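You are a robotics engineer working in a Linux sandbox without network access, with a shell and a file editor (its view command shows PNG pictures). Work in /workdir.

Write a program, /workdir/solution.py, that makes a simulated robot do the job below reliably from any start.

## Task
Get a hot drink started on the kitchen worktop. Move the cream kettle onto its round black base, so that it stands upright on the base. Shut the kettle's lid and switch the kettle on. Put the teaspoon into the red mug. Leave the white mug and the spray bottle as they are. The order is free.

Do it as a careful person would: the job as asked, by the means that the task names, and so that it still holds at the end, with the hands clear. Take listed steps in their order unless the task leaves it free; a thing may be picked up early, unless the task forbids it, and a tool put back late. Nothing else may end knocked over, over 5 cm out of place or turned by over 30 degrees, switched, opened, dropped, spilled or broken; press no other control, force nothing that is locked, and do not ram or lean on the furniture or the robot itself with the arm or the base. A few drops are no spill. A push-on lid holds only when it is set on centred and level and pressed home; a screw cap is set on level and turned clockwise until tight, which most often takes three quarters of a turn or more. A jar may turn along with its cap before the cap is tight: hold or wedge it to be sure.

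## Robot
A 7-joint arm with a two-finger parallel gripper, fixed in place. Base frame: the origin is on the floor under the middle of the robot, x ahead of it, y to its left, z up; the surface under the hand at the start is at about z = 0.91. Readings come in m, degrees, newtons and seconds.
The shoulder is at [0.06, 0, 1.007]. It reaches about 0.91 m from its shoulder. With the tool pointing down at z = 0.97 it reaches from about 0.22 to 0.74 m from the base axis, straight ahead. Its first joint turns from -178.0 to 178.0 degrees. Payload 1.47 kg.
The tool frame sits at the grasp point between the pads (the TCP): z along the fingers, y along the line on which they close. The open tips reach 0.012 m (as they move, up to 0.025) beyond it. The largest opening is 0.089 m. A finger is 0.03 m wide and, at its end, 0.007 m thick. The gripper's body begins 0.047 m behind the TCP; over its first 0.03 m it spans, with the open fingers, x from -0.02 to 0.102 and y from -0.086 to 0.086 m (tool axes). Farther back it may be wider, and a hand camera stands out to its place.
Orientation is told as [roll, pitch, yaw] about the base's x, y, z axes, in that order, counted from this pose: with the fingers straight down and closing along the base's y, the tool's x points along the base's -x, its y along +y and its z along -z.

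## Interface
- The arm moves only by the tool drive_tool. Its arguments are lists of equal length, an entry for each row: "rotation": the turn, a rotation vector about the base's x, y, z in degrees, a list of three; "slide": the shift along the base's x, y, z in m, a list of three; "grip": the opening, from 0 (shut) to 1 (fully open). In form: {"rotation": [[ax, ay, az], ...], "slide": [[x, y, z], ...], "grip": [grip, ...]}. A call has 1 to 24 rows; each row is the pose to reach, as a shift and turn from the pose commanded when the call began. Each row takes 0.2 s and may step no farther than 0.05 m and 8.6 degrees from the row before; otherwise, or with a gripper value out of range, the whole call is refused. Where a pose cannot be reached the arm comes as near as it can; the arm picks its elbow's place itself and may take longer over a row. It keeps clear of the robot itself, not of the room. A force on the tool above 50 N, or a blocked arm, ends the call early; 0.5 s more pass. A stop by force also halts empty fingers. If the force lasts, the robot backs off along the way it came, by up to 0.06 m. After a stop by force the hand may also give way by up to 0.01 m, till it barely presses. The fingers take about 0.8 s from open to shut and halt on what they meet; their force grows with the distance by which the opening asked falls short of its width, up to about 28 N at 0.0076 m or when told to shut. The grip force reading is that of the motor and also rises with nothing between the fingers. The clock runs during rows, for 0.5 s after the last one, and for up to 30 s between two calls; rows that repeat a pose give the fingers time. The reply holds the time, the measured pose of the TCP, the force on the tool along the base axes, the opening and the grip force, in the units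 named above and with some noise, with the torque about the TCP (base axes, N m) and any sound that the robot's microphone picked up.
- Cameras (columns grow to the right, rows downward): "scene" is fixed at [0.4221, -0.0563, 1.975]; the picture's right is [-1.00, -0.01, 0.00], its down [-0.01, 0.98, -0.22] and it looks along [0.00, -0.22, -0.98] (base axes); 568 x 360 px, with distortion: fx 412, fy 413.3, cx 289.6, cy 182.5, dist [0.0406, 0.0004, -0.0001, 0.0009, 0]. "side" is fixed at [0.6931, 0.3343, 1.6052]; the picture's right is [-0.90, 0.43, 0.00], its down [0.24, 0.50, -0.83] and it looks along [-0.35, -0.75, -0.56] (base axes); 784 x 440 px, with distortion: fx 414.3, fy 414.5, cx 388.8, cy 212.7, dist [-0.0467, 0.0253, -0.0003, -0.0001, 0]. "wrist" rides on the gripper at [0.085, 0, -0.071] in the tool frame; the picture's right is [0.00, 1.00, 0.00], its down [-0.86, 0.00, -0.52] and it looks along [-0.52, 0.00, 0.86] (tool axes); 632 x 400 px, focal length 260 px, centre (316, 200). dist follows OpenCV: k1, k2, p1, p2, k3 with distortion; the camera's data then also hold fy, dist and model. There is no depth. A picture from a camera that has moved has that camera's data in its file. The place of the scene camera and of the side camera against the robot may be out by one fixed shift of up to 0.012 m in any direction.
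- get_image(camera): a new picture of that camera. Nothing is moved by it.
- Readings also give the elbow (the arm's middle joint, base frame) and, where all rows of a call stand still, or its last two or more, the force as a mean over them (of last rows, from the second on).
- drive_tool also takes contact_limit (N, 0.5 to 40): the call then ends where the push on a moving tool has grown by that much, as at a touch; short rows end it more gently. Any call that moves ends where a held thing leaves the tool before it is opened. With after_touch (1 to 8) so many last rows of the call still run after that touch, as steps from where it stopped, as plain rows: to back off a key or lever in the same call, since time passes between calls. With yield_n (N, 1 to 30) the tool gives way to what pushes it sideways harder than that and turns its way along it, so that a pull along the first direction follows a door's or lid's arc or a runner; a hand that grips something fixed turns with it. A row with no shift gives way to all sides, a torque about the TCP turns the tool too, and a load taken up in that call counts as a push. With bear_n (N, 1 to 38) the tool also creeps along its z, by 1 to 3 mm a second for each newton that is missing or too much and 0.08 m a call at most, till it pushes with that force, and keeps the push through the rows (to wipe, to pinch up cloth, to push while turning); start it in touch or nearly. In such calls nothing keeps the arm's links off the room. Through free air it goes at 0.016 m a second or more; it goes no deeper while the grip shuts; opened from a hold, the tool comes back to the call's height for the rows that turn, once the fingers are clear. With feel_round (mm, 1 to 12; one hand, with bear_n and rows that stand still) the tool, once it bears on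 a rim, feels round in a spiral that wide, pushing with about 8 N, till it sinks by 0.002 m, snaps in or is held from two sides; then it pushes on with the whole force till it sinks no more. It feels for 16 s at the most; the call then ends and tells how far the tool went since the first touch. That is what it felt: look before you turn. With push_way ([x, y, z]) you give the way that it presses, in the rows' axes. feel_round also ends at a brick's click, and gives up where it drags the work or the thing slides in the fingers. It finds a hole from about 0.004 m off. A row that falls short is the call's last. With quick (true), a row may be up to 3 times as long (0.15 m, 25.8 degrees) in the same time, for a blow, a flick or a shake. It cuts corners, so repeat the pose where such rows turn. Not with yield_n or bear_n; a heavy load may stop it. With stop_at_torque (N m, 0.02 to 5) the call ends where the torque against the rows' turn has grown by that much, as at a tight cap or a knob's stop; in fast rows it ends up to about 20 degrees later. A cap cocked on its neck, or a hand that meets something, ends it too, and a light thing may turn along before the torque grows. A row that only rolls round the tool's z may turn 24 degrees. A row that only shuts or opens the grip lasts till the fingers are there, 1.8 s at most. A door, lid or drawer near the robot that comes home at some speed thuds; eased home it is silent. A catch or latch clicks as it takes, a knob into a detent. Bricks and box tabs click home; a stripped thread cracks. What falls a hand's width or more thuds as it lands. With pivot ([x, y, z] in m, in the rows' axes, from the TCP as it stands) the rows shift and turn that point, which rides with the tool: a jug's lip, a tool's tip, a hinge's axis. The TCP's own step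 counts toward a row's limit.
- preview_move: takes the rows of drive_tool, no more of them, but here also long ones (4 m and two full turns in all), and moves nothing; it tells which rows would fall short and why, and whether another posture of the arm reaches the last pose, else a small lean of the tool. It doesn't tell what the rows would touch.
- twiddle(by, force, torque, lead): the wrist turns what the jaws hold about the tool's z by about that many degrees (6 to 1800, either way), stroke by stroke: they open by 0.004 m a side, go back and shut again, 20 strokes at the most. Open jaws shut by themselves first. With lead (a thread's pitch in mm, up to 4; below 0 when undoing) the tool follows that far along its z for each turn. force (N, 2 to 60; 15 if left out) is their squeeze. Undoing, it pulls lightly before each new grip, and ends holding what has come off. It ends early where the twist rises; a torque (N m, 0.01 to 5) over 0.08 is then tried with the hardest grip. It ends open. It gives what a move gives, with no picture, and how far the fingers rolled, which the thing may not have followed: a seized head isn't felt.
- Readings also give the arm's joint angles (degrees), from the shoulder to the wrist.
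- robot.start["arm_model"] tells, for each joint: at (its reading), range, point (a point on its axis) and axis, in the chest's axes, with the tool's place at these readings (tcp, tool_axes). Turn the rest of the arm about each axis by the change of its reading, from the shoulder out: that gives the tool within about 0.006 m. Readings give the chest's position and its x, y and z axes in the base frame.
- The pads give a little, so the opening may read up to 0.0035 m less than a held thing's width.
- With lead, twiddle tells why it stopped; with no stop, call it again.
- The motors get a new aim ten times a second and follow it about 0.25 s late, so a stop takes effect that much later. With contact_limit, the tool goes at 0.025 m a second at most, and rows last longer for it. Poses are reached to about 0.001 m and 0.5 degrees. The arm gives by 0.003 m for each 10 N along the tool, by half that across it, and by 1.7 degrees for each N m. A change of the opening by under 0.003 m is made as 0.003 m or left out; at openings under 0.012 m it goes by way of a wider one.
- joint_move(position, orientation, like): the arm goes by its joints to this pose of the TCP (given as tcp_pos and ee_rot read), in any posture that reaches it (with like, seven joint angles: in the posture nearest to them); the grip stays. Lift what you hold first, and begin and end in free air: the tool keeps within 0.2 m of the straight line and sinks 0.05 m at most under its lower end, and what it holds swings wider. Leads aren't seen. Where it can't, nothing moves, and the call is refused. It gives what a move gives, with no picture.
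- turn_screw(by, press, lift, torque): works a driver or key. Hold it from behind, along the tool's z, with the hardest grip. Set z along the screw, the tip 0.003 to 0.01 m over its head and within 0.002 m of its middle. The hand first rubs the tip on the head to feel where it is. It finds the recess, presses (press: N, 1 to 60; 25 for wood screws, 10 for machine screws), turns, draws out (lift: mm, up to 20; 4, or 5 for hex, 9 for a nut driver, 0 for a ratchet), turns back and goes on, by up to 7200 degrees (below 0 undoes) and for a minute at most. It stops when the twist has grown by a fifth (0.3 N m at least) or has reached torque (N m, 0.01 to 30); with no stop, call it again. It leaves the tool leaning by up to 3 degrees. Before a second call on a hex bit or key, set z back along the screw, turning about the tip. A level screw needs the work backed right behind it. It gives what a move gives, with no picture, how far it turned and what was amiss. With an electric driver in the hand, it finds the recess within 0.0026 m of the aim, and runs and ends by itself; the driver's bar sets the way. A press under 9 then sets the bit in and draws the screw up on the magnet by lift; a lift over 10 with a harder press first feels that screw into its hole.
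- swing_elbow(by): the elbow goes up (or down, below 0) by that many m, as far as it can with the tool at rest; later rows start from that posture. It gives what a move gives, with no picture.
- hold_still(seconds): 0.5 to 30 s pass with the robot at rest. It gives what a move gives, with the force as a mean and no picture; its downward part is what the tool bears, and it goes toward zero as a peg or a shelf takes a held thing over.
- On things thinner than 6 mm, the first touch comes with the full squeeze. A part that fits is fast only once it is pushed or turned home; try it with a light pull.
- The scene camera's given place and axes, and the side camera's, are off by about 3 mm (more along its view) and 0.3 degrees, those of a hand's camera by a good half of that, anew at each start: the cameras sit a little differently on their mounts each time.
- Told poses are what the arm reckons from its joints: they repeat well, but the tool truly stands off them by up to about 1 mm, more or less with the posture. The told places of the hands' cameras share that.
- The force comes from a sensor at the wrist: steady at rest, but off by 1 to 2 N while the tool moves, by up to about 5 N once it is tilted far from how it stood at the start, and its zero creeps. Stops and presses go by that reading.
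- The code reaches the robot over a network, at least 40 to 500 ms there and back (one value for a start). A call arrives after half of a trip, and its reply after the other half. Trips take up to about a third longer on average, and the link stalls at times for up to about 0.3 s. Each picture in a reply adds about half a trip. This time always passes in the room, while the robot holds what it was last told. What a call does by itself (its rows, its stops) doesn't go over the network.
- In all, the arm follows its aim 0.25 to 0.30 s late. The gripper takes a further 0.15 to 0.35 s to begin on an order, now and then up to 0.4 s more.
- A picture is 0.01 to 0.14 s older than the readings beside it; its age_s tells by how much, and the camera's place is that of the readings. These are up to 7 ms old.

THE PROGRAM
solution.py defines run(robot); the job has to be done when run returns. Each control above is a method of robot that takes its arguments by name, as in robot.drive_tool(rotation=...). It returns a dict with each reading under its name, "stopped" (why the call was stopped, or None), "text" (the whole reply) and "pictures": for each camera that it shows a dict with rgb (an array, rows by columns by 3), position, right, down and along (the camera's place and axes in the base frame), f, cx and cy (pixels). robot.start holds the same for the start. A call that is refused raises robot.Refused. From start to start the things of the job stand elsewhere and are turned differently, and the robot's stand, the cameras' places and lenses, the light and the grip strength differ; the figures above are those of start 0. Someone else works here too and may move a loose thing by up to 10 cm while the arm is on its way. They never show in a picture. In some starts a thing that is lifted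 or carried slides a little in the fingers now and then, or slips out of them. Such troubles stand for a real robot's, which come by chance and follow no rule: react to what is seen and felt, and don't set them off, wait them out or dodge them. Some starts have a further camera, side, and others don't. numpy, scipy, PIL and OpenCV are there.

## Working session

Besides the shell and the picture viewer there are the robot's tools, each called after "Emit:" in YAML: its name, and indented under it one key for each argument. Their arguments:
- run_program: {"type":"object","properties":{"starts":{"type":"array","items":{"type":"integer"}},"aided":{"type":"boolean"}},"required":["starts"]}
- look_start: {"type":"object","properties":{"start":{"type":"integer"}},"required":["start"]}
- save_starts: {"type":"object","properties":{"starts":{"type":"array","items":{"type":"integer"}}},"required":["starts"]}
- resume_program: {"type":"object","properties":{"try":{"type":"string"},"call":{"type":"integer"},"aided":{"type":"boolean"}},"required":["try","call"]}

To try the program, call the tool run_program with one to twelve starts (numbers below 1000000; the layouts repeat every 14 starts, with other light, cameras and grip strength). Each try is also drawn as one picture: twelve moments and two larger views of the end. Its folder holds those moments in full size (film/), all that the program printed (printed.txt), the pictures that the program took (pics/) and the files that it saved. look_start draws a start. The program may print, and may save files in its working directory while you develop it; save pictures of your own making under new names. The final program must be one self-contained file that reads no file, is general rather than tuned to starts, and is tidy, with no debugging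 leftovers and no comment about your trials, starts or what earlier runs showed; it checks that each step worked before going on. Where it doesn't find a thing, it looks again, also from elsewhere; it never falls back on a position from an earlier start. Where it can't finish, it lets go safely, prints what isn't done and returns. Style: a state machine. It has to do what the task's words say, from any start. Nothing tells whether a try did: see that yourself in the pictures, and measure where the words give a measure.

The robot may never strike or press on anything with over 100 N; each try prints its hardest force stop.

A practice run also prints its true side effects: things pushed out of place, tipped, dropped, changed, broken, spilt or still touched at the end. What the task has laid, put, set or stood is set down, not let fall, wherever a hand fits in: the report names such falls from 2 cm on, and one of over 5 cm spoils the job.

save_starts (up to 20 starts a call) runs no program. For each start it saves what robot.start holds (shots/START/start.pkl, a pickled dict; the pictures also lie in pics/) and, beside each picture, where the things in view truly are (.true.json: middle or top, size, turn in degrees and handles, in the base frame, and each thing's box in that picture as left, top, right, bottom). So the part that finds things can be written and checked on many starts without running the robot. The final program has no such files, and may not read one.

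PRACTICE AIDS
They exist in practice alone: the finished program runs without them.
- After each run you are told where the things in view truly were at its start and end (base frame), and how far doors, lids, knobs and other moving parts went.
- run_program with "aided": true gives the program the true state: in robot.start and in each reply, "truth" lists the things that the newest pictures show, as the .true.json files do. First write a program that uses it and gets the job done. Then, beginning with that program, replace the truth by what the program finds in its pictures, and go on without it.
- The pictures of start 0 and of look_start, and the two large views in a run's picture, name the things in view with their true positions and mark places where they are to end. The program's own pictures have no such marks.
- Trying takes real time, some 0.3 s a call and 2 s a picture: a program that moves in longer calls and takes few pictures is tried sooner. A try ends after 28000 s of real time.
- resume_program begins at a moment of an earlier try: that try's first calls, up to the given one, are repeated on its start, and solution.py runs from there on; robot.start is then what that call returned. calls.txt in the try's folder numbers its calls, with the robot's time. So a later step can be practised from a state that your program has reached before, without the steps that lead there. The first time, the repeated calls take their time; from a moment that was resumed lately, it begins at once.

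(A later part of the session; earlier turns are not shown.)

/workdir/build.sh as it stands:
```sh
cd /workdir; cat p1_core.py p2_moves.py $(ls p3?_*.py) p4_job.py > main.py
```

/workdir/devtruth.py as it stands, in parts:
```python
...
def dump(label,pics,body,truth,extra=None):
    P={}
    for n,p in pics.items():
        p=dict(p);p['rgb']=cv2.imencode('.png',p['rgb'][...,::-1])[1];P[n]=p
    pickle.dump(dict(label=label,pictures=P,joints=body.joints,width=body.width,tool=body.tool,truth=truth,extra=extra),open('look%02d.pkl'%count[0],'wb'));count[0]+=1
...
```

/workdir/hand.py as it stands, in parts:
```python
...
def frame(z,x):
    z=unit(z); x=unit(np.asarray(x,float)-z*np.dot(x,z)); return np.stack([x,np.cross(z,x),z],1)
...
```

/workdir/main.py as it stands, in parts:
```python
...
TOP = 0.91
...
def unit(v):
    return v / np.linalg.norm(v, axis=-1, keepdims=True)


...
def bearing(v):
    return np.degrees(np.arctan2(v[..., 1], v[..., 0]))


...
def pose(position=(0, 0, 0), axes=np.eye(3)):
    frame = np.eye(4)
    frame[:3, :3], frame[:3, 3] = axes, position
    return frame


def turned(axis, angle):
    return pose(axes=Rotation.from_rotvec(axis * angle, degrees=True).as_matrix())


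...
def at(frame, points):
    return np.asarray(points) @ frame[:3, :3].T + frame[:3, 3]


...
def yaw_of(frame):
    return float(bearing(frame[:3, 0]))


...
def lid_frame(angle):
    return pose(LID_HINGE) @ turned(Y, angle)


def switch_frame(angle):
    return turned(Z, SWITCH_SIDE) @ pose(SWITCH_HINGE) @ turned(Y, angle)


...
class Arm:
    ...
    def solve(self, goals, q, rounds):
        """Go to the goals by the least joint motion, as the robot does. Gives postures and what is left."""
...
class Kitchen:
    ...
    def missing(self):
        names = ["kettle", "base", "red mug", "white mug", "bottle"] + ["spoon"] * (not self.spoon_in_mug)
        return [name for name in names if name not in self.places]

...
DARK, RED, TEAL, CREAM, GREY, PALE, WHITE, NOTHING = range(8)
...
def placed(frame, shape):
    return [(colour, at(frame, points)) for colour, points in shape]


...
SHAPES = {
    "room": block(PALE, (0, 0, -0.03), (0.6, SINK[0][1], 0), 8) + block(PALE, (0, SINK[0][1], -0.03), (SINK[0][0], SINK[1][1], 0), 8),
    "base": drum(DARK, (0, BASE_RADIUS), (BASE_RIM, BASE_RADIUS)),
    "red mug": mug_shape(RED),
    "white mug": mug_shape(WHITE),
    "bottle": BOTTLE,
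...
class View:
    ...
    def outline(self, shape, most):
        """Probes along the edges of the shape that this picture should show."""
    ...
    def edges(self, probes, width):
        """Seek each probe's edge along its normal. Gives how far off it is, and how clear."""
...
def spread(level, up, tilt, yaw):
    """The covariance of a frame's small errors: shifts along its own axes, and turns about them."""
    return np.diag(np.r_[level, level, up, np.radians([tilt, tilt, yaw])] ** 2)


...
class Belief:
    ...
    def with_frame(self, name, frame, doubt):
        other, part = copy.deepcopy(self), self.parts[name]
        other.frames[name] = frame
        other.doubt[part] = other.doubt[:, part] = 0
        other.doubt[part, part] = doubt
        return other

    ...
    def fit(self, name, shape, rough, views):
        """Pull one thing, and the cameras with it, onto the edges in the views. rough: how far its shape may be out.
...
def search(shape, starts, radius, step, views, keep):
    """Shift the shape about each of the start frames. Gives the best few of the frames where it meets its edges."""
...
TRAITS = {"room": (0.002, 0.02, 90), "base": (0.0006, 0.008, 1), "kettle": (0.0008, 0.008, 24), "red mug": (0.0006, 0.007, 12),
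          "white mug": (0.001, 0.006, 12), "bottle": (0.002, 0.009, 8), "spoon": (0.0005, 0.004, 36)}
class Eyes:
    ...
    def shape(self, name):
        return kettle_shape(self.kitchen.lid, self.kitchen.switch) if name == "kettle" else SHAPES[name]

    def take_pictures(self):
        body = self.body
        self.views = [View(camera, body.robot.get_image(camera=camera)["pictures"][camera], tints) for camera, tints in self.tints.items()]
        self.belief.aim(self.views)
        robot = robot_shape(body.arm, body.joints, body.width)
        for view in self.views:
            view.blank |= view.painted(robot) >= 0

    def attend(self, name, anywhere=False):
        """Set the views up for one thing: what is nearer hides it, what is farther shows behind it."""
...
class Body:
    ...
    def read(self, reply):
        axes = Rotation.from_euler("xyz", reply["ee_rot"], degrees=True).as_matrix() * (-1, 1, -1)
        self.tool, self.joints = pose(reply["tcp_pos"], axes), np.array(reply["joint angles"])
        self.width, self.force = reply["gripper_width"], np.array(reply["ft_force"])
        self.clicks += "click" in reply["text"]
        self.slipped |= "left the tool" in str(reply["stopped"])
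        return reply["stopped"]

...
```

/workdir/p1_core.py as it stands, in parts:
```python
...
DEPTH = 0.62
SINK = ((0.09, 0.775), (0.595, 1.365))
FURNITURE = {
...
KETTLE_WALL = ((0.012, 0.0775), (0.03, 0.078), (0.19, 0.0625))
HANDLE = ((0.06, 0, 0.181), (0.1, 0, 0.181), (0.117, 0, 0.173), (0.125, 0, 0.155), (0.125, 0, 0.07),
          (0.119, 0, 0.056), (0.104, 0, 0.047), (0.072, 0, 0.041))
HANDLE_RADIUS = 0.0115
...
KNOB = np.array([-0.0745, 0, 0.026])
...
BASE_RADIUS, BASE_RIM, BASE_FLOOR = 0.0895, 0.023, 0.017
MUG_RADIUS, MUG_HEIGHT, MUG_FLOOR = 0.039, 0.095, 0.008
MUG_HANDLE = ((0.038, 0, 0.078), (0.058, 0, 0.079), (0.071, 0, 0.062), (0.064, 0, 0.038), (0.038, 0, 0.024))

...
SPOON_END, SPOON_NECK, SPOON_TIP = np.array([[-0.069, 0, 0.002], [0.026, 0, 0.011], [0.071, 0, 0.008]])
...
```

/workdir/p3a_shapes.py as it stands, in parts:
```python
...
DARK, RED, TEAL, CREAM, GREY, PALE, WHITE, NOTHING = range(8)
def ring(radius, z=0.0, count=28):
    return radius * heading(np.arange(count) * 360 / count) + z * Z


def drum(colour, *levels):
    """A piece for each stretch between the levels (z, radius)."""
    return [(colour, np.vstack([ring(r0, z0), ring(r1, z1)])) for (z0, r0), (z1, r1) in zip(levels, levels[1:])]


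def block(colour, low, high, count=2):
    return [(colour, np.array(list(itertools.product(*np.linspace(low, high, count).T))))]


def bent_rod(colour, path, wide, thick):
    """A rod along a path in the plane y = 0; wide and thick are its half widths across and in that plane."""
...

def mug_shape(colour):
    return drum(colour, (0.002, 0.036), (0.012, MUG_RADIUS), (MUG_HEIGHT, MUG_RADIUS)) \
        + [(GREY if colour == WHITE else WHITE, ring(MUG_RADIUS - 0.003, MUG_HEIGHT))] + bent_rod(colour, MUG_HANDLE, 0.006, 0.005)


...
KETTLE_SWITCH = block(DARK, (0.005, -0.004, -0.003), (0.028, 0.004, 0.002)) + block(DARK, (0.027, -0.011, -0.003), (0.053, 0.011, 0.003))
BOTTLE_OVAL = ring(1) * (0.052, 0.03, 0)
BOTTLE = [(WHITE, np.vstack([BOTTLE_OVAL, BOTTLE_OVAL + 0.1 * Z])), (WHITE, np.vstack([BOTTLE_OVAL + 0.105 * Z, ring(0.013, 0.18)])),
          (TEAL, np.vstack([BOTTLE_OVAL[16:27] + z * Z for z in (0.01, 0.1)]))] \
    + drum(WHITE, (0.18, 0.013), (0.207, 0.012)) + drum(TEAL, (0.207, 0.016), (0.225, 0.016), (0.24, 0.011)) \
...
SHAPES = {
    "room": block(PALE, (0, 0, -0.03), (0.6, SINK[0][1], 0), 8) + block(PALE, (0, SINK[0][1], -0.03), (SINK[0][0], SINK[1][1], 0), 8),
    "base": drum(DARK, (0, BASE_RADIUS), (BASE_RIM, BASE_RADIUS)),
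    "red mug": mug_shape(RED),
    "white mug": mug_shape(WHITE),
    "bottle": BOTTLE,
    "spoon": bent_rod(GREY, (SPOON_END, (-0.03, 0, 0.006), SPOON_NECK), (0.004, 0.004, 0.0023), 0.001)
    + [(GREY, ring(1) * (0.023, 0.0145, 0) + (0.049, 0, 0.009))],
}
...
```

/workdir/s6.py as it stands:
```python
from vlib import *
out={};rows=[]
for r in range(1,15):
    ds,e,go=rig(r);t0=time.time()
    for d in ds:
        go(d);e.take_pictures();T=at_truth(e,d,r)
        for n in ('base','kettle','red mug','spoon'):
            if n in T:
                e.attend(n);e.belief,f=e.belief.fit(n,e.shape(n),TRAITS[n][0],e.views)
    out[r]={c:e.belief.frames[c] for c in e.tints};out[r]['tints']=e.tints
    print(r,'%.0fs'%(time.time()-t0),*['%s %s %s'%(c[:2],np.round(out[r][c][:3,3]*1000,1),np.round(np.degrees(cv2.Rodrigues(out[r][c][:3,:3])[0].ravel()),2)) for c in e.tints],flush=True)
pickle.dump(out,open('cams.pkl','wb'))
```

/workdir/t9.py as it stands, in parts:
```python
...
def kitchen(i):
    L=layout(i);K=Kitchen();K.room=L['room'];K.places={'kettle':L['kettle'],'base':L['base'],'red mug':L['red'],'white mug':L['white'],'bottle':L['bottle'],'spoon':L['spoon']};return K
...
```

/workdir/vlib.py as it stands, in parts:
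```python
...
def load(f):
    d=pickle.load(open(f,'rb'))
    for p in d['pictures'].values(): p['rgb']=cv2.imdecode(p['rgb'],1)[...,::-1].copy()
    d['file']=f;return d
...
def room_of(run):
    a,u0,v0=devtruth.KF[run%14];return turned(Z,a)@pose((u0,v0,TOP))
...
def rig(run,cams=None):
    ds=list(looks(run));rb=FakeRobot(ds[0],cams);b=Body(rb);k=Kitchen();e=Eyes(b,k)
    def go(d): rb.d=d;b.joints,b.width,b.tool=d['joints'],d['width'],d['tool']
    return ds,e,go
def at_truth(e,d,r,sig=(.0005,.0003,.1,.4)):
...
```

```bash
cd /workdir && cat > s7.py <<'E'
from vlib import *
cams=pickle.load(open('cams.pkl','rb'));D={}
for r in range(1,15):
    ds,e,go=rig(r)
    for c in e.tints: e.belief=e.belief.with_frame(c,cams[r][c],np.zeros((6,6)));e.tints[c]=list(cams[r]['tints'][c])
    for d in ds:
        go(d);e.take_pictures();T=at_truth(e,d,r)
        for n in TRAITS:
            if n not in T: continue
            e.attend(n)
            for v in e.views:
                p=v.outline(placed(T[n],e.shape(n)),150)
                if p is None: continue
                off,cl=v.edges(p,3*p.pixel+(.012 if n=='room' else .004));F=T[n]
                loc=at(np.linalg.inv(F),p.points);nl=p.normals@F[:3,:3]
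                D.setdefault(n,[]).append(np.c_[loc,nl,off,cl,p.pixel,p.colours,np.full((len(off),3),(v.name=='wrist',e.kitchen.lid,e.kitchen.switch)),p.normals@v.frame[:3,:2]])
pickle.dump({n:np.vstack(a) for n,a in D.items()},open('res.pkl','wb'))
E
cat > s8.py <<'E'
from vlib import *
D=pickle.load(open('res.pkl','rb'))
def rep(tag,A,cols='xzi',frame=None):
    if len(A)<30: print(tag,'few');return
    n=A[:,3:6] if frame is None else A[:,3:6]@frame[:3,:3];F={'x':n[:,0],'y':n[:,1],'z':n[:,2],'i':np.ones(len(A)),'r':(unit(A[:,:2])*n[:,:2]).sum(1),'p':A[:,8]*1000,'u':A[:,13]*A[:,8]*1000,'v':A[:,14]*A[:,8]*1000}
    J=np.stack([F[c] for c in cols],1);y=A[:,6]*1000;s=A[:,8]*800+.6;x=np.zeros(len(cols))
    for _ in range(12):
        w=A[:,7]/(1+((y-J@x)/s/1.5)**2)**2;x=np.linalg.solve(J.T@(J*(w/s**2)[:,None])+1e-3*np.eye(len(x)),J.T@(w/s**2*y))
    print('%-22s n%6d clear %.2f agree %.2f  '%(tag,len(A),A[:,7].mean(),w.mean()),'  '.join('%s %+.2f'%z for z in zip(cols,x)))
R=lambda A:np.hypot(A[:,0],A[:,1])
for n in ('base','kettle','red mug','spoon'):
    for w in (0,1): A=D[n];rep(n+' centre conv wrist=%d'%w,A[A[:,10]==w],'uvip')
A=D['base'];A=A[A[:,10]==1];rep('base top',A[A[:,2]>.02],'rz');rep('base foot',A[A[:,2]<.003],'rz')
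for n in ('red mug','white mug'):
    A=D[n];A=A[A[:,10]==1];r=R(A)
    rep(n+' foot',A[(A[:,2]<.013)&(r<.04)],'rz');rep(n+' side',A[(A[:,2]>.014)&(A[:,2]<.09)&(r<.0395)],'i');rep(n+' rim out',A[(A[:,2]>.094)&(r>.0375)],'rz');rep(n+' rim in',A[(A[:,2]>.094)&(r<.0375)],'rz')
    for lo,hi in((.07,.1),(.045,.07),(0,.045)): rep(n+' handle %.2f'%lo,A[(r>.043)&(A[:,2]>lo)&(A[:,2]<hi)],'xzi')
A=D['spoon'];A=A[A[:,10]==1]
for lo,hi in((-.08,-.05),(-.05,-.02),(-.02,.01),(.01,.025),(.025,.04),(.04,.06),(.06,.08)): rep('spoon %.3f'%lo,A[(A[:,0]>lo)&(A[:,0]<hi)],'zi')
A=D['kettle'];A=A[A[:,10]==1];r=R(A);b=bearing(A[:,:2]);z=A[:,2]
rep('foot',A[(z<.002)],'rz');rep('foot/cream',A[(z>.011)&(z<.013)&(r<.078)],'rz')
for lo,hi in((.014,.05),(.05,.1),(.1,.15),(.15,.185)): rep('body %.2f'%lo,A[(z>lo)&(z<hi)&(r<.079)&(A[:,9]==CREAM)],'i')
rep('body top',A[(z>.189)&(z<.1905)&(A[:,9]==CREAM)],'rz');rep('mouth open',A[(z>.1915)&(z<.1925)&(A[:,11]>50)&(r<.06)],'rz');rep('mouth shut',A[(z>.1915)&(z<.1925)&(A[:,11]<50)&(r<.06)],'rz')
H=(np.abs(A[:,1])<.013)&(A[:,0]>.08)&(z<.195)
rep('top arm',A[H&(z>.165)&(A[:,0]<.1)],'yzi');rep('top bend',A[H&(z>.155)&(A[:,0]>.1)],'xyzi');rep('bar up',A[H&(z>.11)&(z<.15)],'xyi');rep('bar low',A[H&(z>.07)&(z<.11)],'xyi');rep('low bend',A[H&(z<.07)&(A[:,0]>.105)],'xyzi');rep('low arm',A[H&(z<.07)&(A[:,0]<.105)],'yzi')
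S=(np.abs(b+60)<15)&(z<.035);Fs=switch_frame(0);rep('stem',A[S&(r>.082)&(r<.097)],'yzi',Fs);rep('paddle',A[S&(r>.099)],'xyzi',Fs)
for lab,sel,ang in(('shut',A[:,11]<4,1),('open',A[:,11]>80,82)):
    B=A[sel].copy();Fi=np.linalg.inv(lid_frame(ang)@pose((-.0616,0,0)));B[:,:3]=at(Fi,B[:,:3]);B[:,3:6]=B[:,3:6]@Fi[:3,:3].T;r=R(B);z=B[:,2];B=B;K=(B[:,9]==DARK)&(r<.06)
    rep(lab+' lid under',B[K&(z>-.0085)&(z<-.005)&(B[:,0]>-.04)],'rzx');rep(lab+' lid edge',B[K&(abs(z)<.002)&(B[:,0]>-.04)],'rzx');rep(lab+' lid dome',B[K&(z>.005)&(z<.009)&(B[:,0]>-.04)],'rz');rep(lab+' lid flat',B[K&(abs(z)<.009)&(B[:,0]<-.042)],'xz');rep(lab+' knob',B[K&(z>.014)&(z<.03)&(r<.03)],'xzi')
A=D['room']
for w in(0,1):
  B=A[A[:,10]==w];rep('front top',B[(B[:,0]<.001)&(B[:,2]>-.001)],'xz');rep('front low',B[(B[:,0]<.001)&(B[:,2]<-.029)],'xz');rep('right',B[(B[:,1]<.001)&(B[:,2]>-.001)],'y');rep('right low',B[(B[:,1]<.001)&(B[:,2]<-.029)],'yz');rep('back',B[(B[:,0]>.599)&(B[:,2]>-.001)],'x');rep('sink r',B[(abs(B[:,1]-.775)<.001)&(B[:,2]>-.001)],'y');rep('sink f',B[(abs(B[:,0]-.09)<.001)&(B[:,2]>-.001)],'x')
A=D['bottle'];rep('bottle teal',A[A[:,9]==TEAL],'xyzi');rep('label',A[(A[:,9]==TEAL)&(A[:,2]<.11)],'xyzi');rep('bottle white',A[A[:,9]!=TEAL],'xyzi')
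E
OMP_NUM_THREADS=1 python s7.py; OMP_NUM_THREADS=1 python s8.py
```

```text
base centre conv wrist=0 n 55849 clear 0.93 agree 0.77   u +0.04  v -0.05  i +1.64  p -0.73
base centre conv wrist=1 n 23886 clear 0.88 agree 0.65   u -0.02  v -0.14  i +1.64  p -1.41
kettle centre conv wrist=0 n 47678 clear 0.81 agree 0.51   u -0.07  v +0.04  i -0.17  p +0.11
kettle centre conv wrist=1 n 19582 clear 0.82 agree 0.45   u -0.02  v +0.06  i -0.08  p -0.08
red mug centre conv wrist=0 n 64664 clear 0.75 agree 0.50   u +0.06  v +0.02  i -2.02  p +0.62
red mug centre conv wrist=1 n 14981 clear 0.71 agree 0.44   u -0.06  v +0.13  i -0.25  p -0.28
spoon centre conv wrist=0 n 56284 clear 0.99 agree 0.77   u -0.08  v +0.03  i -0.35  p +0.15
spoon centre conv wrist=1 n 14773 clear 0.96 agree 0.61   u +0.17  v -0.18  i -1.08  p +0.31
base top               n  9679 clear 0.86 agree 0.62   r +0.86  z -2.77
base foot              n 13003 clear 0.90 agree 0.62   r -0.41  z +1.13
red mug foot           n  3459 clear 0.94 agree 0.66   r -1.49  z -0.89
red mug side           n  2531 clear 0.86 agree 0.58   i -1.71
red mug rim out        n  1980 clear 0.05 agree 0.03   r +1.43  z +0.87
red mug rim in         n  5028 clear 0.65 agree 0.45   r +2.17  z +0.84
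red mug handle 0.07    n   563 clear 0.93 agree 0.67   x +1.37  z +2.02  i +0.45
red mug handle 0.04    n   612 clear 0.94 agree 0.65   x +2.31  z -0.05  i -0.59
red mug handle 0.00    n   618 clear 0.99 agree 0.67   x -0.76  z -7.24  i -1.01
white mug foot         n  2070 clear 0.93 agree 0.56   r +0.51  z -1.72
white mug side         n  1421 clear 0.92 agree 0.49   i -1.11
white mug rim out      n  1246 clear 0.97 agree 0.64   r -3.62  z +0.66
white mug rim in       n  2871 clear 0.97 agree 0.70   r -0.47  z +0.23
white mug handle 0.07  n   401 clear 0.97 agree 0.46   x +1.34  z +1.88  i +1.03
white mug handle 0.04  n   350 clear 0.97 agree 0.44   x +1.38  z -2.41  i -0.52
white mug handle 0.00  n   529 clear 0.99 agree 0.47   x +0.54  z -4.20  i -0.47
spoon -0.080           n  2389 clear 0.90 agree 0.61   z -0.93  i -0.38
spoon -0.050           n  2861 clear 0.94 agree 0.68   z -2.06  i -0.45
spoon -0.020           n  2860 clear 0.96 agree 0.64   z +1.11  i -0.31
spoon 0.010            n  1394 clear 0.96 agree 0.53   z +1.87  i +0.27
spoon 0.025            n  1726 clear 0.99 agree 0.68   z +1.33  i +0.28
spoon 0.040            n  1864 clear 1.00 agree 0.65   z -0.97  i -1.11
spoon 0.060            n  1679 clear 0.99 agree 0.72   z +1.41  i -2.37
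foot                   n   852 clear 0.88 agree 0.75   r +4.38  z +5.52
foot/cream             n  2303 clear 0.92 agree 0.68   r +1.91  z +4.91
body 0.01              n  1023 clear 0.49 agree 0.22   i +1.47
body 0.05              n   751 clear 0.54 agree 0.27   i -0.73
body 0.10              n  1139 clear 0.57 agree 0.28   i -1.23
body 0.15              n   626 clear 0.60 agree 0.31   i -1.98
body top               n   538 clear 0.49 agree 0.25   r -2.53  z +3.11
mouth open             n  1372 clear 0.89 agree 0.57   r -2.12  z +2.64
mouth shut             n  1060 clear 0.85 agree 0.52   r +0.94  z +3.59
top arm                n   412 clear 0.95 agree 0.69   y -0.00  z -0.97  i -0.37
top bend               n   805 clear 0.96 agree 0.67   x -2.39  y -0.00  z -0.20  i -0.45
bar up                 n   568 clear 0.93 agree 0.65   x -1.38  y +0.02  i -1.18
bar low                n   614 clear 0.93 agree 0.68   x +0.96  y -0.03  i -1.61
low bend               n   674 clear 0.92 agree 0.66   x +0.81  y -0.09  z -3.35  i -1.11
low arm                n   565 clear 0.90 agree 0.68   y +0.09  z -3.96  i -0.78
stem                   n   283 clear 0.82 agree 0.55   y -0.08  z -0.89  i +0.68
paddle                 n  1196 clear 0.91 agree 0.63   x -1.04  y +0.15  z -0.60  i -0.02
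shut lid under         n   708 clear 0.91 agree 0.61   r +1.00  z +3.83  x +0.16
shut lid edge          n   663 clear 0.91 agree 0.63   r +0.40  z +0.28  x -0.29
shut lid dome          n    60 clear 0.88 agree 0.58   r +2.28  z -1.17
shut lid flat          n   182 clear 0.91 agree 0.54   x +0.79  z +2.27
shut knob              n   104 clear 0.97 agree 0.66   x +0.16  z +2.62  i -0.16
open lid under         n   219 clear 0.80 agree 0.57   r -1.42  z +1.30  x +0.17
open lid edge          n   524 clear 0.97 agree 0.74   r -0.19  z +1.27  x -0.43
open lid dome          n   138 clear 0.91 agree 0.58   r -3.95  z +0.16
open lid flat          n   243 clear 0.97 agree 0.58   x +2.02  z +3.17
open knob              n   115 clear 0.89 agree 0.57   x +1.02  z +2.44  i +0.62
front top              n 10401 clear 0.97 agree 0.86   x -1.37  z -3.44
front low              n 14470 clear 0.97 agree 0.62   x -0.66  z +0.90
right                  n  6296 clear 0.94 agree 0.80   y -0.77
right low few
back                   n 13333 clear 0.60 agree 0.40   x +13.20
sink r                 n  6391 clear 0.98 agree 0.51   y +6.80
sink f                 n  5819 clear 0.97 agree 0.55   x +0.71
front top              n  6013 clear 0.96 agree 0.79   x -0.42  z -0.58
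front low              n  1716 clear 0.98 agree 0.64   x -1.78  z +29.27
right                  n  3835 clear 0.94 agree 0.70   y -0.83
right low              n   568 clear 0.97 agree 0.50   y -2.54  z +39.44
back                   n  8136 clear 0.85 agree 0.53   x +14.15
sink r                 n  3912 clear 0.96 agree 0.51   y +5.63
sink f                 n   676 clear 0.95 agree 0.65   x +1.15
bottle teal            n 38601 clear 0.67 agree 0.42   x -0.96  y -0.48  z +0.14  i -2.06
label                  n 25185 clear 0.54 agree 0.34   x -1.33  y +2.35  z -3.54  i -3.36
bottle white           n 33773 clear 0.96 agree 0.47   x -0.75  y +2.00  z +0.49  i -0.68
```

```bash
cd /workdir && python - <<'E'
s=open('/workdir/p3a_shapes.py').read()
a=s.index('def mug_shape');b=s.index('BOTTLE_OVAL = ')
s=s[:a]+'''def mug_shape(colour, mouth):
    return drum(colour, (0.001, 0.035), (0.012, 0.038), (0.089, 0.038), (MUG_HEIGHT, mouth)) + [(GREY, ring(mouth, MUG_HEIGHT + 0.0005))] \\
        + bent_rod(colour, MUG_HANDLE, 0.0055, 0.0048)


def cut_flat(shape):
    return [(colour, np.maximum(points, (-0.0415, -1, -1))) for colour, points in shape]


KETTLE_BODY = drum(DARK, (0.002, 0.076), (0.015, 0.078)) + drum(CREAM, (0.015, 0.078), (0.03, 0.078), (0.11, 0.0693), (0.193, 0.06)) \\
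    + [(DARK, ring(0.057, 0.195))] + bent_rod(DARK, HANDLE, 0.0106, 0.0106)
KETTLE_LID = placed(pose((-0.0616, 0, 0)), cut_flat(drum(DARK, (-0.005, 0.055), (0.001, 0.059), (0.007, 0.038)))) \\
    + placed(pose(KNOB), drum(DARK, (-0.0065, 0.011), (-0.0005, 0.011)))
KETTLE_SWITCH = block(DARK, (0.005, -0.0045, -0.004), (0.028, 0.0045, 0.0015)) + block(DARK, (0.026, -0.011, -0.0035), (0.052, 0.011, 0.0025))
'''+s[b:]
s=s.replace("mug_shape(RED)","mug_shape(RED, 0.0375)").replace("mug_shape(WHITE)","mug_shape(WHITE, 0.0355)").replace("(0, BASE_RADIUS), (BASE_RIM, BASE_RADIUS)","(0.001, BASE_RADIUS), (0.0205, BASE_RADIUS)")
s=s.replace('''bent_rod(GREY, (SPOON_END, (-0.03, 0, 0.006), SPOON_NECK), (0.004, 0.004, 0.0023), 0.001)
    + [(GREY, ring(1) * (0.023, 0.0145, 0) + (0.049, 0, 0.009))]''','''bent_rod(GREY, (SPOON_END, (-0.035, 0, 0.004), (0, 0, 0.01), SPOON_NECK + (0.002, 0, 0.001)), (0.0036, 0.0034, 0.0027, 0.0026), 0.001)
    + [(GREY, ring(1) * (0.0215, 0.0134, 0) + (0.048, 0, 0.009))]''')
s=s.replace("(0.6, SINK[0][1], 0)","(0.615, SINK[0][1], 0)").replace("for z in (0.01, 0.1)","for z in (0.01, 0.095)").replace("(0.052, 0.03, 0)","(0.051, 0.028, 0)")
open('/workdir/p3a_shapes.py','w').write(s)
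s=open('/workdir/p1_core.py').read()
s=s.replace("SINK = ((0.09, 0.775)","SINK = ((0.091, 0.781)")
s=s.replace('''HANDLE = ((0.06, 0, 0.181), (0.1, 0, 0.181), (0.117, 0, 0.173), (0.125, 0, 0.155), (0.125, 0, 0.07),
          (0.119, 0, 0.056), (0.104, 0, 0.047), (0.072, 0, 0.041))''','''HANDLE = ((0.06, 0, 0.18), (0.098, 0, 0.18), (0.114, 0, 0.173), (0.1225, 0, 0.156), (0.1265, 0, 0.072),
          (0.12, 0, 0.054), (0.105, 0, 0.0435), (0.072, 0, 0.037))''')
s=s.replace("((0.038, 0, 0.078), (0.058, 0, 0.079), (0.071, 0, 0.062), (0.064, 0, 0.038), (0.038, 0, 0.024))","((0.038, 0, 0.079), (0.059, 0, 0.081), (0.0725, 0, 0.062), (0.065, 0, 0.034), (0.038, 0, 0.018))")
open('/workdir/p1_core.py','w').write(s)
s=open('/workdir/s8.py').read()
s=s.replace("(z>.011)&(z<.013)&(r<.078)","(z>.0145)&(z<.0155)&(r<.0785)").replace("z<.002)","z<.003)").replace("(z>.189)&(z<.1905)","(z>.1925)&(z<.1935)").replace("(z>.1915)&(z<.1925)","(z>.1948)&(z<.1952)").replace("(z<-.005)","(z<-.003)").replace("<-.042","<-.041").replace("-.775","-.781").replace("-.09)","-.091)").replace("(.014,.05)","(.017,.05)")
s=s.replace("rep(n+' rim out',A[(A[:,2]>.094)&(r>.0375)],'rz');rep(n+' rim in',A[(A[:,2]>.094)&(r<.0375)],'rz')","[rep(n+' rim %d'%c,A[(A[:,2]>.088)&(r<.039)&(A[:,9]==c)],'rz') for c in (RED,GREY,WHITE)]")
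open('/workdir/s8.py','w').write(s)
E
sh build.sh; export OMP_NUM_THREADS=1; python s6.py | awk '{print}' | cut -c1-200; python s7.py; python s8.py | tail -n +9
```

```text
1 4s sc [10.6 -1.9  3.4] [-0.36 -0.23  0.08] wr [1.1 2.3 1.2] [-0.23 -0.08  0.1 ] si [8.8 5.5 1.8] [ 0.01 -0.24 -0.  ]
2 2s sc [6.  6.1 6. ] [ 0.03 -0.08  0.14] wr [-0.6  0.6 -2.6] [-0.14 -0.02 -0.07] si [-0.9  2.4 -0.8] [-0.12  0.06  0.02]
3 4s sc [3.5 4.2 4.5] [ 0.35 -0.34  0.34] wr [1.9 3.3 0.9] [-0.05 -0.14  0.2 ] si [-7.6 -6.4  2.4] [-0.29  0.26  0.06]
4 2s sc [ 5.1  2.7 -4.4] [ 0.08 -0.1  -0.23] wr [ 0.1  0.  -3.2] [0.02 0.03 0.13] si [-6.1  3.   6. ] [ 0.13  0.01 -0.04]
5 3s sc [0.3 1.5 6.7] [-0.04 -0.33  0.31] wr [1.1 2.1 3.2] [ 0.05 -0.01 -0.13] si [-3.7 -0.9  1.2] [-0.36  0.41 -0.27]
6 2s sc [-5.3  0.9  5.6] [-0.12 -0.37 -0.35] wr [ 1.3  2.4 -0.1] [-0.09  0.01 -0.13] si [ 3.2  0.8 -2. ] [-0.36  0.04 -0.05]
7 4s sc [8.9 7.  2. ] [ 0.03 -0.58  0.32] wr [-0.7  2.4 -5.6] [0.04 0.04 0.03] si [ 5.2 -1.9  2.8] [ 0.    0.16 -0.11]
8 3s sc [5.  8.2 2.5] [ 0.03 -0.08  0.24] wr [ 1.   1.9 -0.8] [-0.2  -0.    0.19] si [ 5.9 -4.5  5.5] [-0.18  0.06  0.08]
9 2s sc [-2.3  1.6  3.6] [-0.25 -0.09 -0.38] wr [ 1.4  2.1 -0.2] [-0.02 -0.06  0.1 ] si [ 5.4 -1.3 -0.4] [-0.18  0.04 -0.16]
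10 2s sc [7.7 9.3 2.4] [-0.01 -0.   -0.06] wr [1.8 0.3 0.6] [ 0.03 -0.06 -0.12] si [7.7 3.8 2.4] [-0.12  0.04  0.16]
11 4s sc [12.5 -7.   0.4] [-0.35 -0.7  -0.05] wr [-0.5 -0.4 -2. ] [-0.15 -0.1  -0.01] si [-1.7  7.1  1.6] [-0.    0.02 -0.17]
12 2s sc [-0.1 -0.4 -0.2] [-0.31 -0.26  0.04] wr [-0.2  0.8 -2.6] [ 0.11 -0.02 -0.04] si [ 5.  -0.3 -1.5] [-0.17 -0.06  0.1 ]
13 2s sc [-2.7  4.4 12.8] [-0.22 -0.42 -0.28] wr [ 1.3  1.6 -0.4] [-0.03  0.09 -0.08] si [ 4.1  0.2 -4.5] [-0.21  0.01 -0.01]
14 2s sc [ 7.5 -1.4  6. ] [-0.03  0.13 -0.29] wr [ 2.1  0.5 -1.6] [-0.01 -0.1   0.01] si [ 3.7 -4.8  4.7] [-0.37 -0.02  0.06]
base top               n  9626 clear 0.88 agree 0.63   r +0.93  z -0.68
base foot              n 13076 clear 0.90 agree 0.63   r -0.37  z +0.19
red mug foot           n  3265 clear 0.94 agree 0.67   r -0.50  z +0.01
red mug side           n  2219 clear 0.93 agree 0.63   i -0.87
red mug rim 1          n  2324 clear 0.90 agree 0.70   r +1.15  z +0.80
red mug rim 4          n  3165 clear 0.84 agree 0.46   r -1.65  z -1.98
red mug rim 6 few
red mug handle 0.07    n   711 clear 0.93 agree 0.69   x +0.30  z +0.58  i +0.80
red mug handle 0.04    n   670 clear 0.95 agree 0.66   x +0.46  z -0.45  i -0.30
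red mug handle 0.00    n   808 clear 0.97 agree 0.67   x -1.67  z -3.14  i -0.62
white mug foot         n  2284 clear 0.93 agree 0.54   r +1.54  z -0.85
white mug side         n  1903 clear 0.93 agree 0.48   i -0.35
white mug rim 1 few
white mug rim 4        n  3220 clear 0.98 agree 0.71   r -0.03  z -0.40
white mug rim 6        n   508 clear 0.99 agree 0.56   r -2.15  z +4.68
white mug handle 0.07  n   528 clear 0.94 agree 0.46   x +0.26  z +0.28  i +1.07
white mug handle 0.04  n   361 clear 0.97 agree 0.45   x +0.27  z -0.34  i -0.26
white mug handle 0.00  n   680 clear 0.99 agree 0.49   x -0.60  z -0.74  i +0.13
spoon -0.080           n  2378 clear 0.90 agree 0.62   z -0.78  i -0.02
spoon -0.050           n  2914 clear 0.92 agree 0.68   z -0.94  i +0.10
spoon -0.020           n  2837 clear 0.96 agree 0.65   z +0.26  i +0.05
spoon 0.010            n  1389 clear 0.96 agree 0.54   z +0.88  i +0.18
spoon 0.025            n  1633 clear 0.99 agree 0.68   z +1.20  i +0.93
spoon 0.040            n  1845 clear 1.00 agree 0.66   z -0.99  i -0.02
spoon 0.060            n  1386 clear 0.99 agree 0.73   z +0.99  i -0.51
foot                   n  1018 clear 0.85 agree 0.72   r +3.63  z +3.77
foot/cream             n  2333 clear 0.91 agree 0.69   r +1.13  z +1.65
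body 0.02              n  1040 clear 0.49 agree 0.22   i +1.20
body 0.05              n   782 clear 0.54 agree 0.27   i -0.30
body 0.10              n  1188 clear 0.58 agree 0.29   i -0.10
body 0.15              n   624 clear 0.60 agree 0.31   i -0.34
body top               n   232 clear 0.52 agree 0.23   r -0.34  z +0.30
mouth open             n  1277 clear 0.90 agree 0.58   r -1.24  z -0.28
mouth shut             n   669 clear 0.76 agree 0.45   r +1.33  z -0.26
top arm                n   437 clear 0.96 agree 0.71   y +0.08  z +0.14  i +0.50
top bend               n   714 clear 0.96 agree 0.69   x -0.39  y +0.06  z +0.62  i +0.55
bar up                 n   579 clear 0.94 agree 0.69   x -0.30  y -0.06  i -0.13
bar low                n   732 clear 0.91 agree 0.68   x +0.13  y -0.20  i -0.59
low bend               n   652 clear 0.95 agree 0.70   x +0.74  y -0.10  z -0.04  i -0.29
low arm                n   561 clear 0.90 agree 0.69   y +0.02  z -0.15  i +0.14
stem                   n   261 clear 0.84 agree 0.59   y +0.04  z -0.23  i -0.07
paddle                 n  1097 clear 0.94 agree 0.67   x +0.13  y +0.19  z -0.13  i -0.09
shut lid under         n   564 clear 0.89 agree 0.62   r +2.27  z +1.12  x -0.05
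shut lid edge          n   694 clear 0.90 agree 0.56   r +0.94  z -1.32  x -0.38
shut lid dome          n    61 clear 0.83 agree 0.54   r +0.77  z -0.71
shut lid flat          n   364 clear 0.66 agree 0.29   x -1.12  z +0.00
shut knob              n   133 clear 0.94 agree 0.70   x +0.20  z +0.09  i +0.03
open lid under         n   207 clear 0.79 agree 0.60   r -1.91  z -0.67  x +0.59
open lid edge          n   625 clear 0.95 agree 0.68   r -0.30  z +0.40  x -0.36
open lid dome          n   128 clear 0.85 agree 0.59   r -3.90  z +0.29
open lid flat          n   244 clear 0.97 agree 0.61   x +0.25  z +1.72
open knob              n   136 clear 0.91 agree 0.66   x +0.37  z +0.34  i +0.40
front top              n 10266 clear 0.98 agree 0.87   x -1.24  z -2.99
front low              n 14517 clear 0.98 agree 0.65   x -0.68  z +1.74
right                  n  6569 clear 0.95 agree 0.84   y -0.26
right low few
back                   n 12802 clear 0.64 agree 0.50   x -1.00
sink r                 n  7148 clear 0.98 agree 0.49   y +1.40
sink f                 n  5820 clear 0.98 agree 0.58   x +0.12
front top              n  5954 clear 0.96 agree 0.80   x -0.39  z -0.92
front low              n  1708 clear 0.98 agree 0.64   x -1.78  z +30.38
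right                  n  3866 clear 0.94 agree 0.70   y -0.66
right low              n   609 clear 0.96 agree 0.49   y -2.40  z +38.53
back                   n  8759 clear 0.86 agree 0.56   x -0.51
sink r                 n  4004 clear 0.96 agree 0.47   y -0.34
sink f                 n   671 clear 0.96 agree 0.70   x +0.22
bottle teal            n 38314 clear 0.68 agree 0.41   x -0.58  y -1.34  z +0.56  i -2.11
label                  n 24833 clear 0.55 agree 0.35   x -1.50  y +1.27  z -4.28  i -3.18
bottle white           n 34252 clear 0.97 agree 0.47   x +0.41  y +1.43  z +0.61  i -0.58/workdir/main.py:28: RuntimeWarning: invalid value encountered in divide
  return v / np.linalg.norm(v, axis=-1, keepdims=True)
```

```bash
cd /workdir && cat > s9.py <<'E'
from vlib import *
import sys
rows=[]
for cams in (None,('scene','wrist')):
  for r in range(1,15):
    ds,e,go=rig(r,cams);d=ds[0];go(d);e.take_pictures();t0=time.time()
    e.attend('room',True);rough,step,turns=TRAITS['room']
    starts=[turned(Z,yaw)@pose((0.33,v,TOP)) for yaw in np.arange(0,360,4) for v in (-.9,-.6,-.3,0,.3)]
    c=search(SHAPES['room'],starts,.15,step,e.views,4);t1=time.time()-t0;out=[]
    for f in c:
        b,F=e.belief.with_frame('room',f,spread(.012,.0005,.05,1.5)).fit('room',SHAPES['room'],rough,e.views)
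        E=np.linalg.inv(room_of(r))@b.frames['room']
        out.append('[%s %.1f] %s'%(np.round(E[:2,3]*1000).astype(int),yaw_of(E),' '.join('%.1f/%.2f'%x for x in F.values())))
    print(r,'%.1fs'%t1,*out[:3],sep='  ',flush=True)
E
OMP_NUM_THREADS=1 python s9.py
```

```text
1  1.0s  [[ 2 -7] 0.2] 0.9/0.71 0.7/0.73 0.9/0.61  [[-11   1] -0.6] 0.9/0.66 0.7/0.61 0.9/0.58  [[   5 -259] 0.3] 0.9/0.36 0.8/0.58 0.8/0.37
2  0.8s  [[0 9] -0.1] 0.8/0.54 0.7/0.64 0.9/0.62  [[   0 -155] -0.1] 0.7/0.33 0.8/0.44 0.9/0.52  [[ 21 -10] 3.1] 0.7/0.25 0.8/0.36 0.8/0.30
3  0.9s  [[-1 -6] 0.1] 0.8/0.73 0.8/0.76 0.9/0.54  [[   2 -217] 0.2] 0.8/0.54 0.8/0.62 0.9/0.27  [[   2 -392] 0.2] 0.7/0.53 0.8/0.56 0.9/0.26
4  0.9s  [[2 0] -0.1] 0.7/0.71 0.7/0.69 1.0/0.50  [[   1 -232] -0.1] 0.7/0.41 0.8/0.43 0.8/0.52  [[  2 237] -0.1] 0.7/0.45 0.7/0.46 1.0/0.38
5  0.9s  [[10 -9] 0.2] 0.9/0.63 0.7/0.57 0.9/0.57  [[  13 -307] 0.4] 1.0/0.45 1.0/0.36 1.0/0.26  [[  -5 -263] -0.6] 1.0/0.41 1.0/0.35 0.9/0.23
6  0.8s  [[-4 -7] -0.3] 0.8/0.79 0.7/0.74 0.8/0.49  [[-28   1] -1.9] 0.8/0.55 0.8/0.48 0.8/0.40  [[ -2 364] -0.4] 0.7/0.56 0.7/0.51 0.6/0.44
7  0.8s  [[4 0] 0.0] 0.9/0.83 0.6/0.75 0.8/0.72  [[   6 -184] 0.1] 0.9/0.53 0.6/0.43 0.9/0.33  [[   5 -388] 0.1] 1.0/0.45 0.6/0.41 0.9/0.27
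8  0.8s  [[ 7 -2] 0.3] 1.0/0.60 0.6/0.66 0.7/0.74  [[-4  5] -0.3] 1.0/0.58 0.6/0.48 0.7/0.70  [[  11 -237] 0.4] 1.0/0.45 0.8/0.41 0.7/0.37
9  0.8s  [[ 1 -4] 0.0] 0.6/0.74 0.7/0.72 0.8/0.69  [[-6  0] -0.4] 0.6/0.75 0.7/0.64 0.8/0.66  [[   2 -267] 0.1] 0.7/0.59 0.8/0.51 0.9/0.26
10  0.9s  [[ 3 -1] -0.1] 0.9/0.73 0.7/0.77 0.9/0.57  [[-62  31] -5.4] 0.9/0.22 0.6/0.26 0.8/0.28  [[   6 -307] 0.1] 0.9/0.48 0.7/0.44 0.9/0.29
11  0.8s  [[-3  8] -0.2] 0.9/0.77 0.8/0.81 0.9/0.67  [[  -5 -156] -0.2] 0.9/0.45 0.8/0.49 0.8/0.48  [[-50  22] -3.3] 0.8/0.37 0.8/0.31 0.9/0.26
12  0.9s  [[ 4 -3] 0.1] 0.9/0.75 0.6/0.65 0.9/0.56  [[   5 -178] 0.2] 0.9/0.40 0.7/0.34 0.9/0.38  [[  3 175] 0.1] 0.8/0.46 0.5/0.35 0.9/0.49
13  0.8s  [[ 1 -8] -0.1] 0.9/0.62 0.7/0.67 0.9/0.53  [[-7  0] -0.6] 0.9/0.60 0.8/0.71 0.9/0.56  [[   0 -112] -0.1] 0.9/0.41 0.8/0.63 0.9/0.32
14  0.8s  [[0 1] -0.1] 0.9/0.62 0.6/0.56 0.8/0.71  [[  1 -61] -0.1] 0.9/0.46 0.6/0.44 0.8/0.34  [[-100   40] -6.1] 0.8/0.22 0.6/0.20 0.7/0.21
1  0.5s  [[ 3 -7] 0.3] 0.9/0.70 0.7/0.73  [[-14   3] -0.8] 0.8/0.65 0.7/0.61  [[   6 -261] 0.4] 0.9/0.38 0.8/0.56
2  0.5s  [[-1  6] -0.2] 0.8/0.53 0.7/0.68  [[  -1 -229] -0.1] 0.7/0.31 0.8/0.48  [[  2 346] -0.1] 0.7/0.33 0.7/0.45
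3  0.5s  [[ 0 -3] 0.2] 0.8/0.73 0.8/0.78  [[   4 -298] 0.3] 0.8/0.52 0.8/0.60  [[   6 -486] 0.4] 0.6/0.45 0.9/0.48
4  0.5s  [[0 0] -0.2] 0.7/0.71 0.7/0.69  [[   0 -235] -0.2] 0.7/0.41 0.8/0.45  [[  1 227] -0.3] 0.7/0.44 0.7/0.47
5  0.5s  [[13 -5] 0.4] 0.9/0.61 0.7/0.55  [[  16 -321] 0.5] 1.0/0.48 1.0/0.42  [[ -30 -316] -1.8] 1.0/0.21 1.0/0.27
6  0.5s  [[-4 -5] -0.3] 0.8/0.79 0.7/0.77  [[-26   3] -1.6] 0.8/0.62 0.8/0.50  [[ -2 363] -0.4] 0.7/0.56 0.7/0.50
7  0.5s  [[ 4 -1] 0.1] 0.9/0.83 0.6/0.74  [[   7 -181] 0.3] 0.9/0.55 0.7/0.40  [[   6 -385] 0.3] 1.0/0.46 0.7/0.39
8  0.5s  [[ 7 -3] 0.3] 1.0/0.59 0.6/0.66  [[  12 -238] 0.5] 1.0/0.45 0.9/0.43  [[-8  6] -0.6] 1.0/0.55 0.6/0.44
9  0.5s  [[ 0 -2] 0.0] 0.6/0.75 0.7/0.75  [[   2 -146] 0.1] 0.7/0.47 0.8/0.47  [[   4 -414] 0.3] 0.7/0.44 0.8/0.45
10  0.6s  [[ 3 -1] -0.1] 0.9/0.72 0.7/0.79  [[ -6 -63] -0.7] 0.9/0.52 0.7/0.53  [[-50  35] -4.4] 0.9/0.27 0.6/0.33
11  0.5s  [[-4  7] -0.3] 0.8/0.75 0.8/0.79  [[  -7 -251] -0.3] 0.9/0.39 0.8/0.53  [[4 1] 0.5] 0.8/0.73 0.8/0.65
12  0.6s  [[ 2 -1] 0.2] 0.9/0.75 0.6/0.59  [[   4 -188] 0.3] 0.9/0.39 0.7/0.34  [[  13 -480] 1.0] 0.9/0.27 0.8/0.26
13  0.5s  [[ 1 -5] -0.0] 0.9/0.64 0.8/0.74  [[-9  1] -0.6] 0.9/0.60 0.7/0.73  [[   1 -113] -0.1] 0.9/0.41 0.8/0.64
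14  0.5s  [[-1  3] -0.2] 0.9/0.64 0.6/0.51  [[  2 -80] -0.0] 0.9/0.37 0.7/0.43  [[   5 -328] 0.1] 0.9/0.34 1.0/0.39
```

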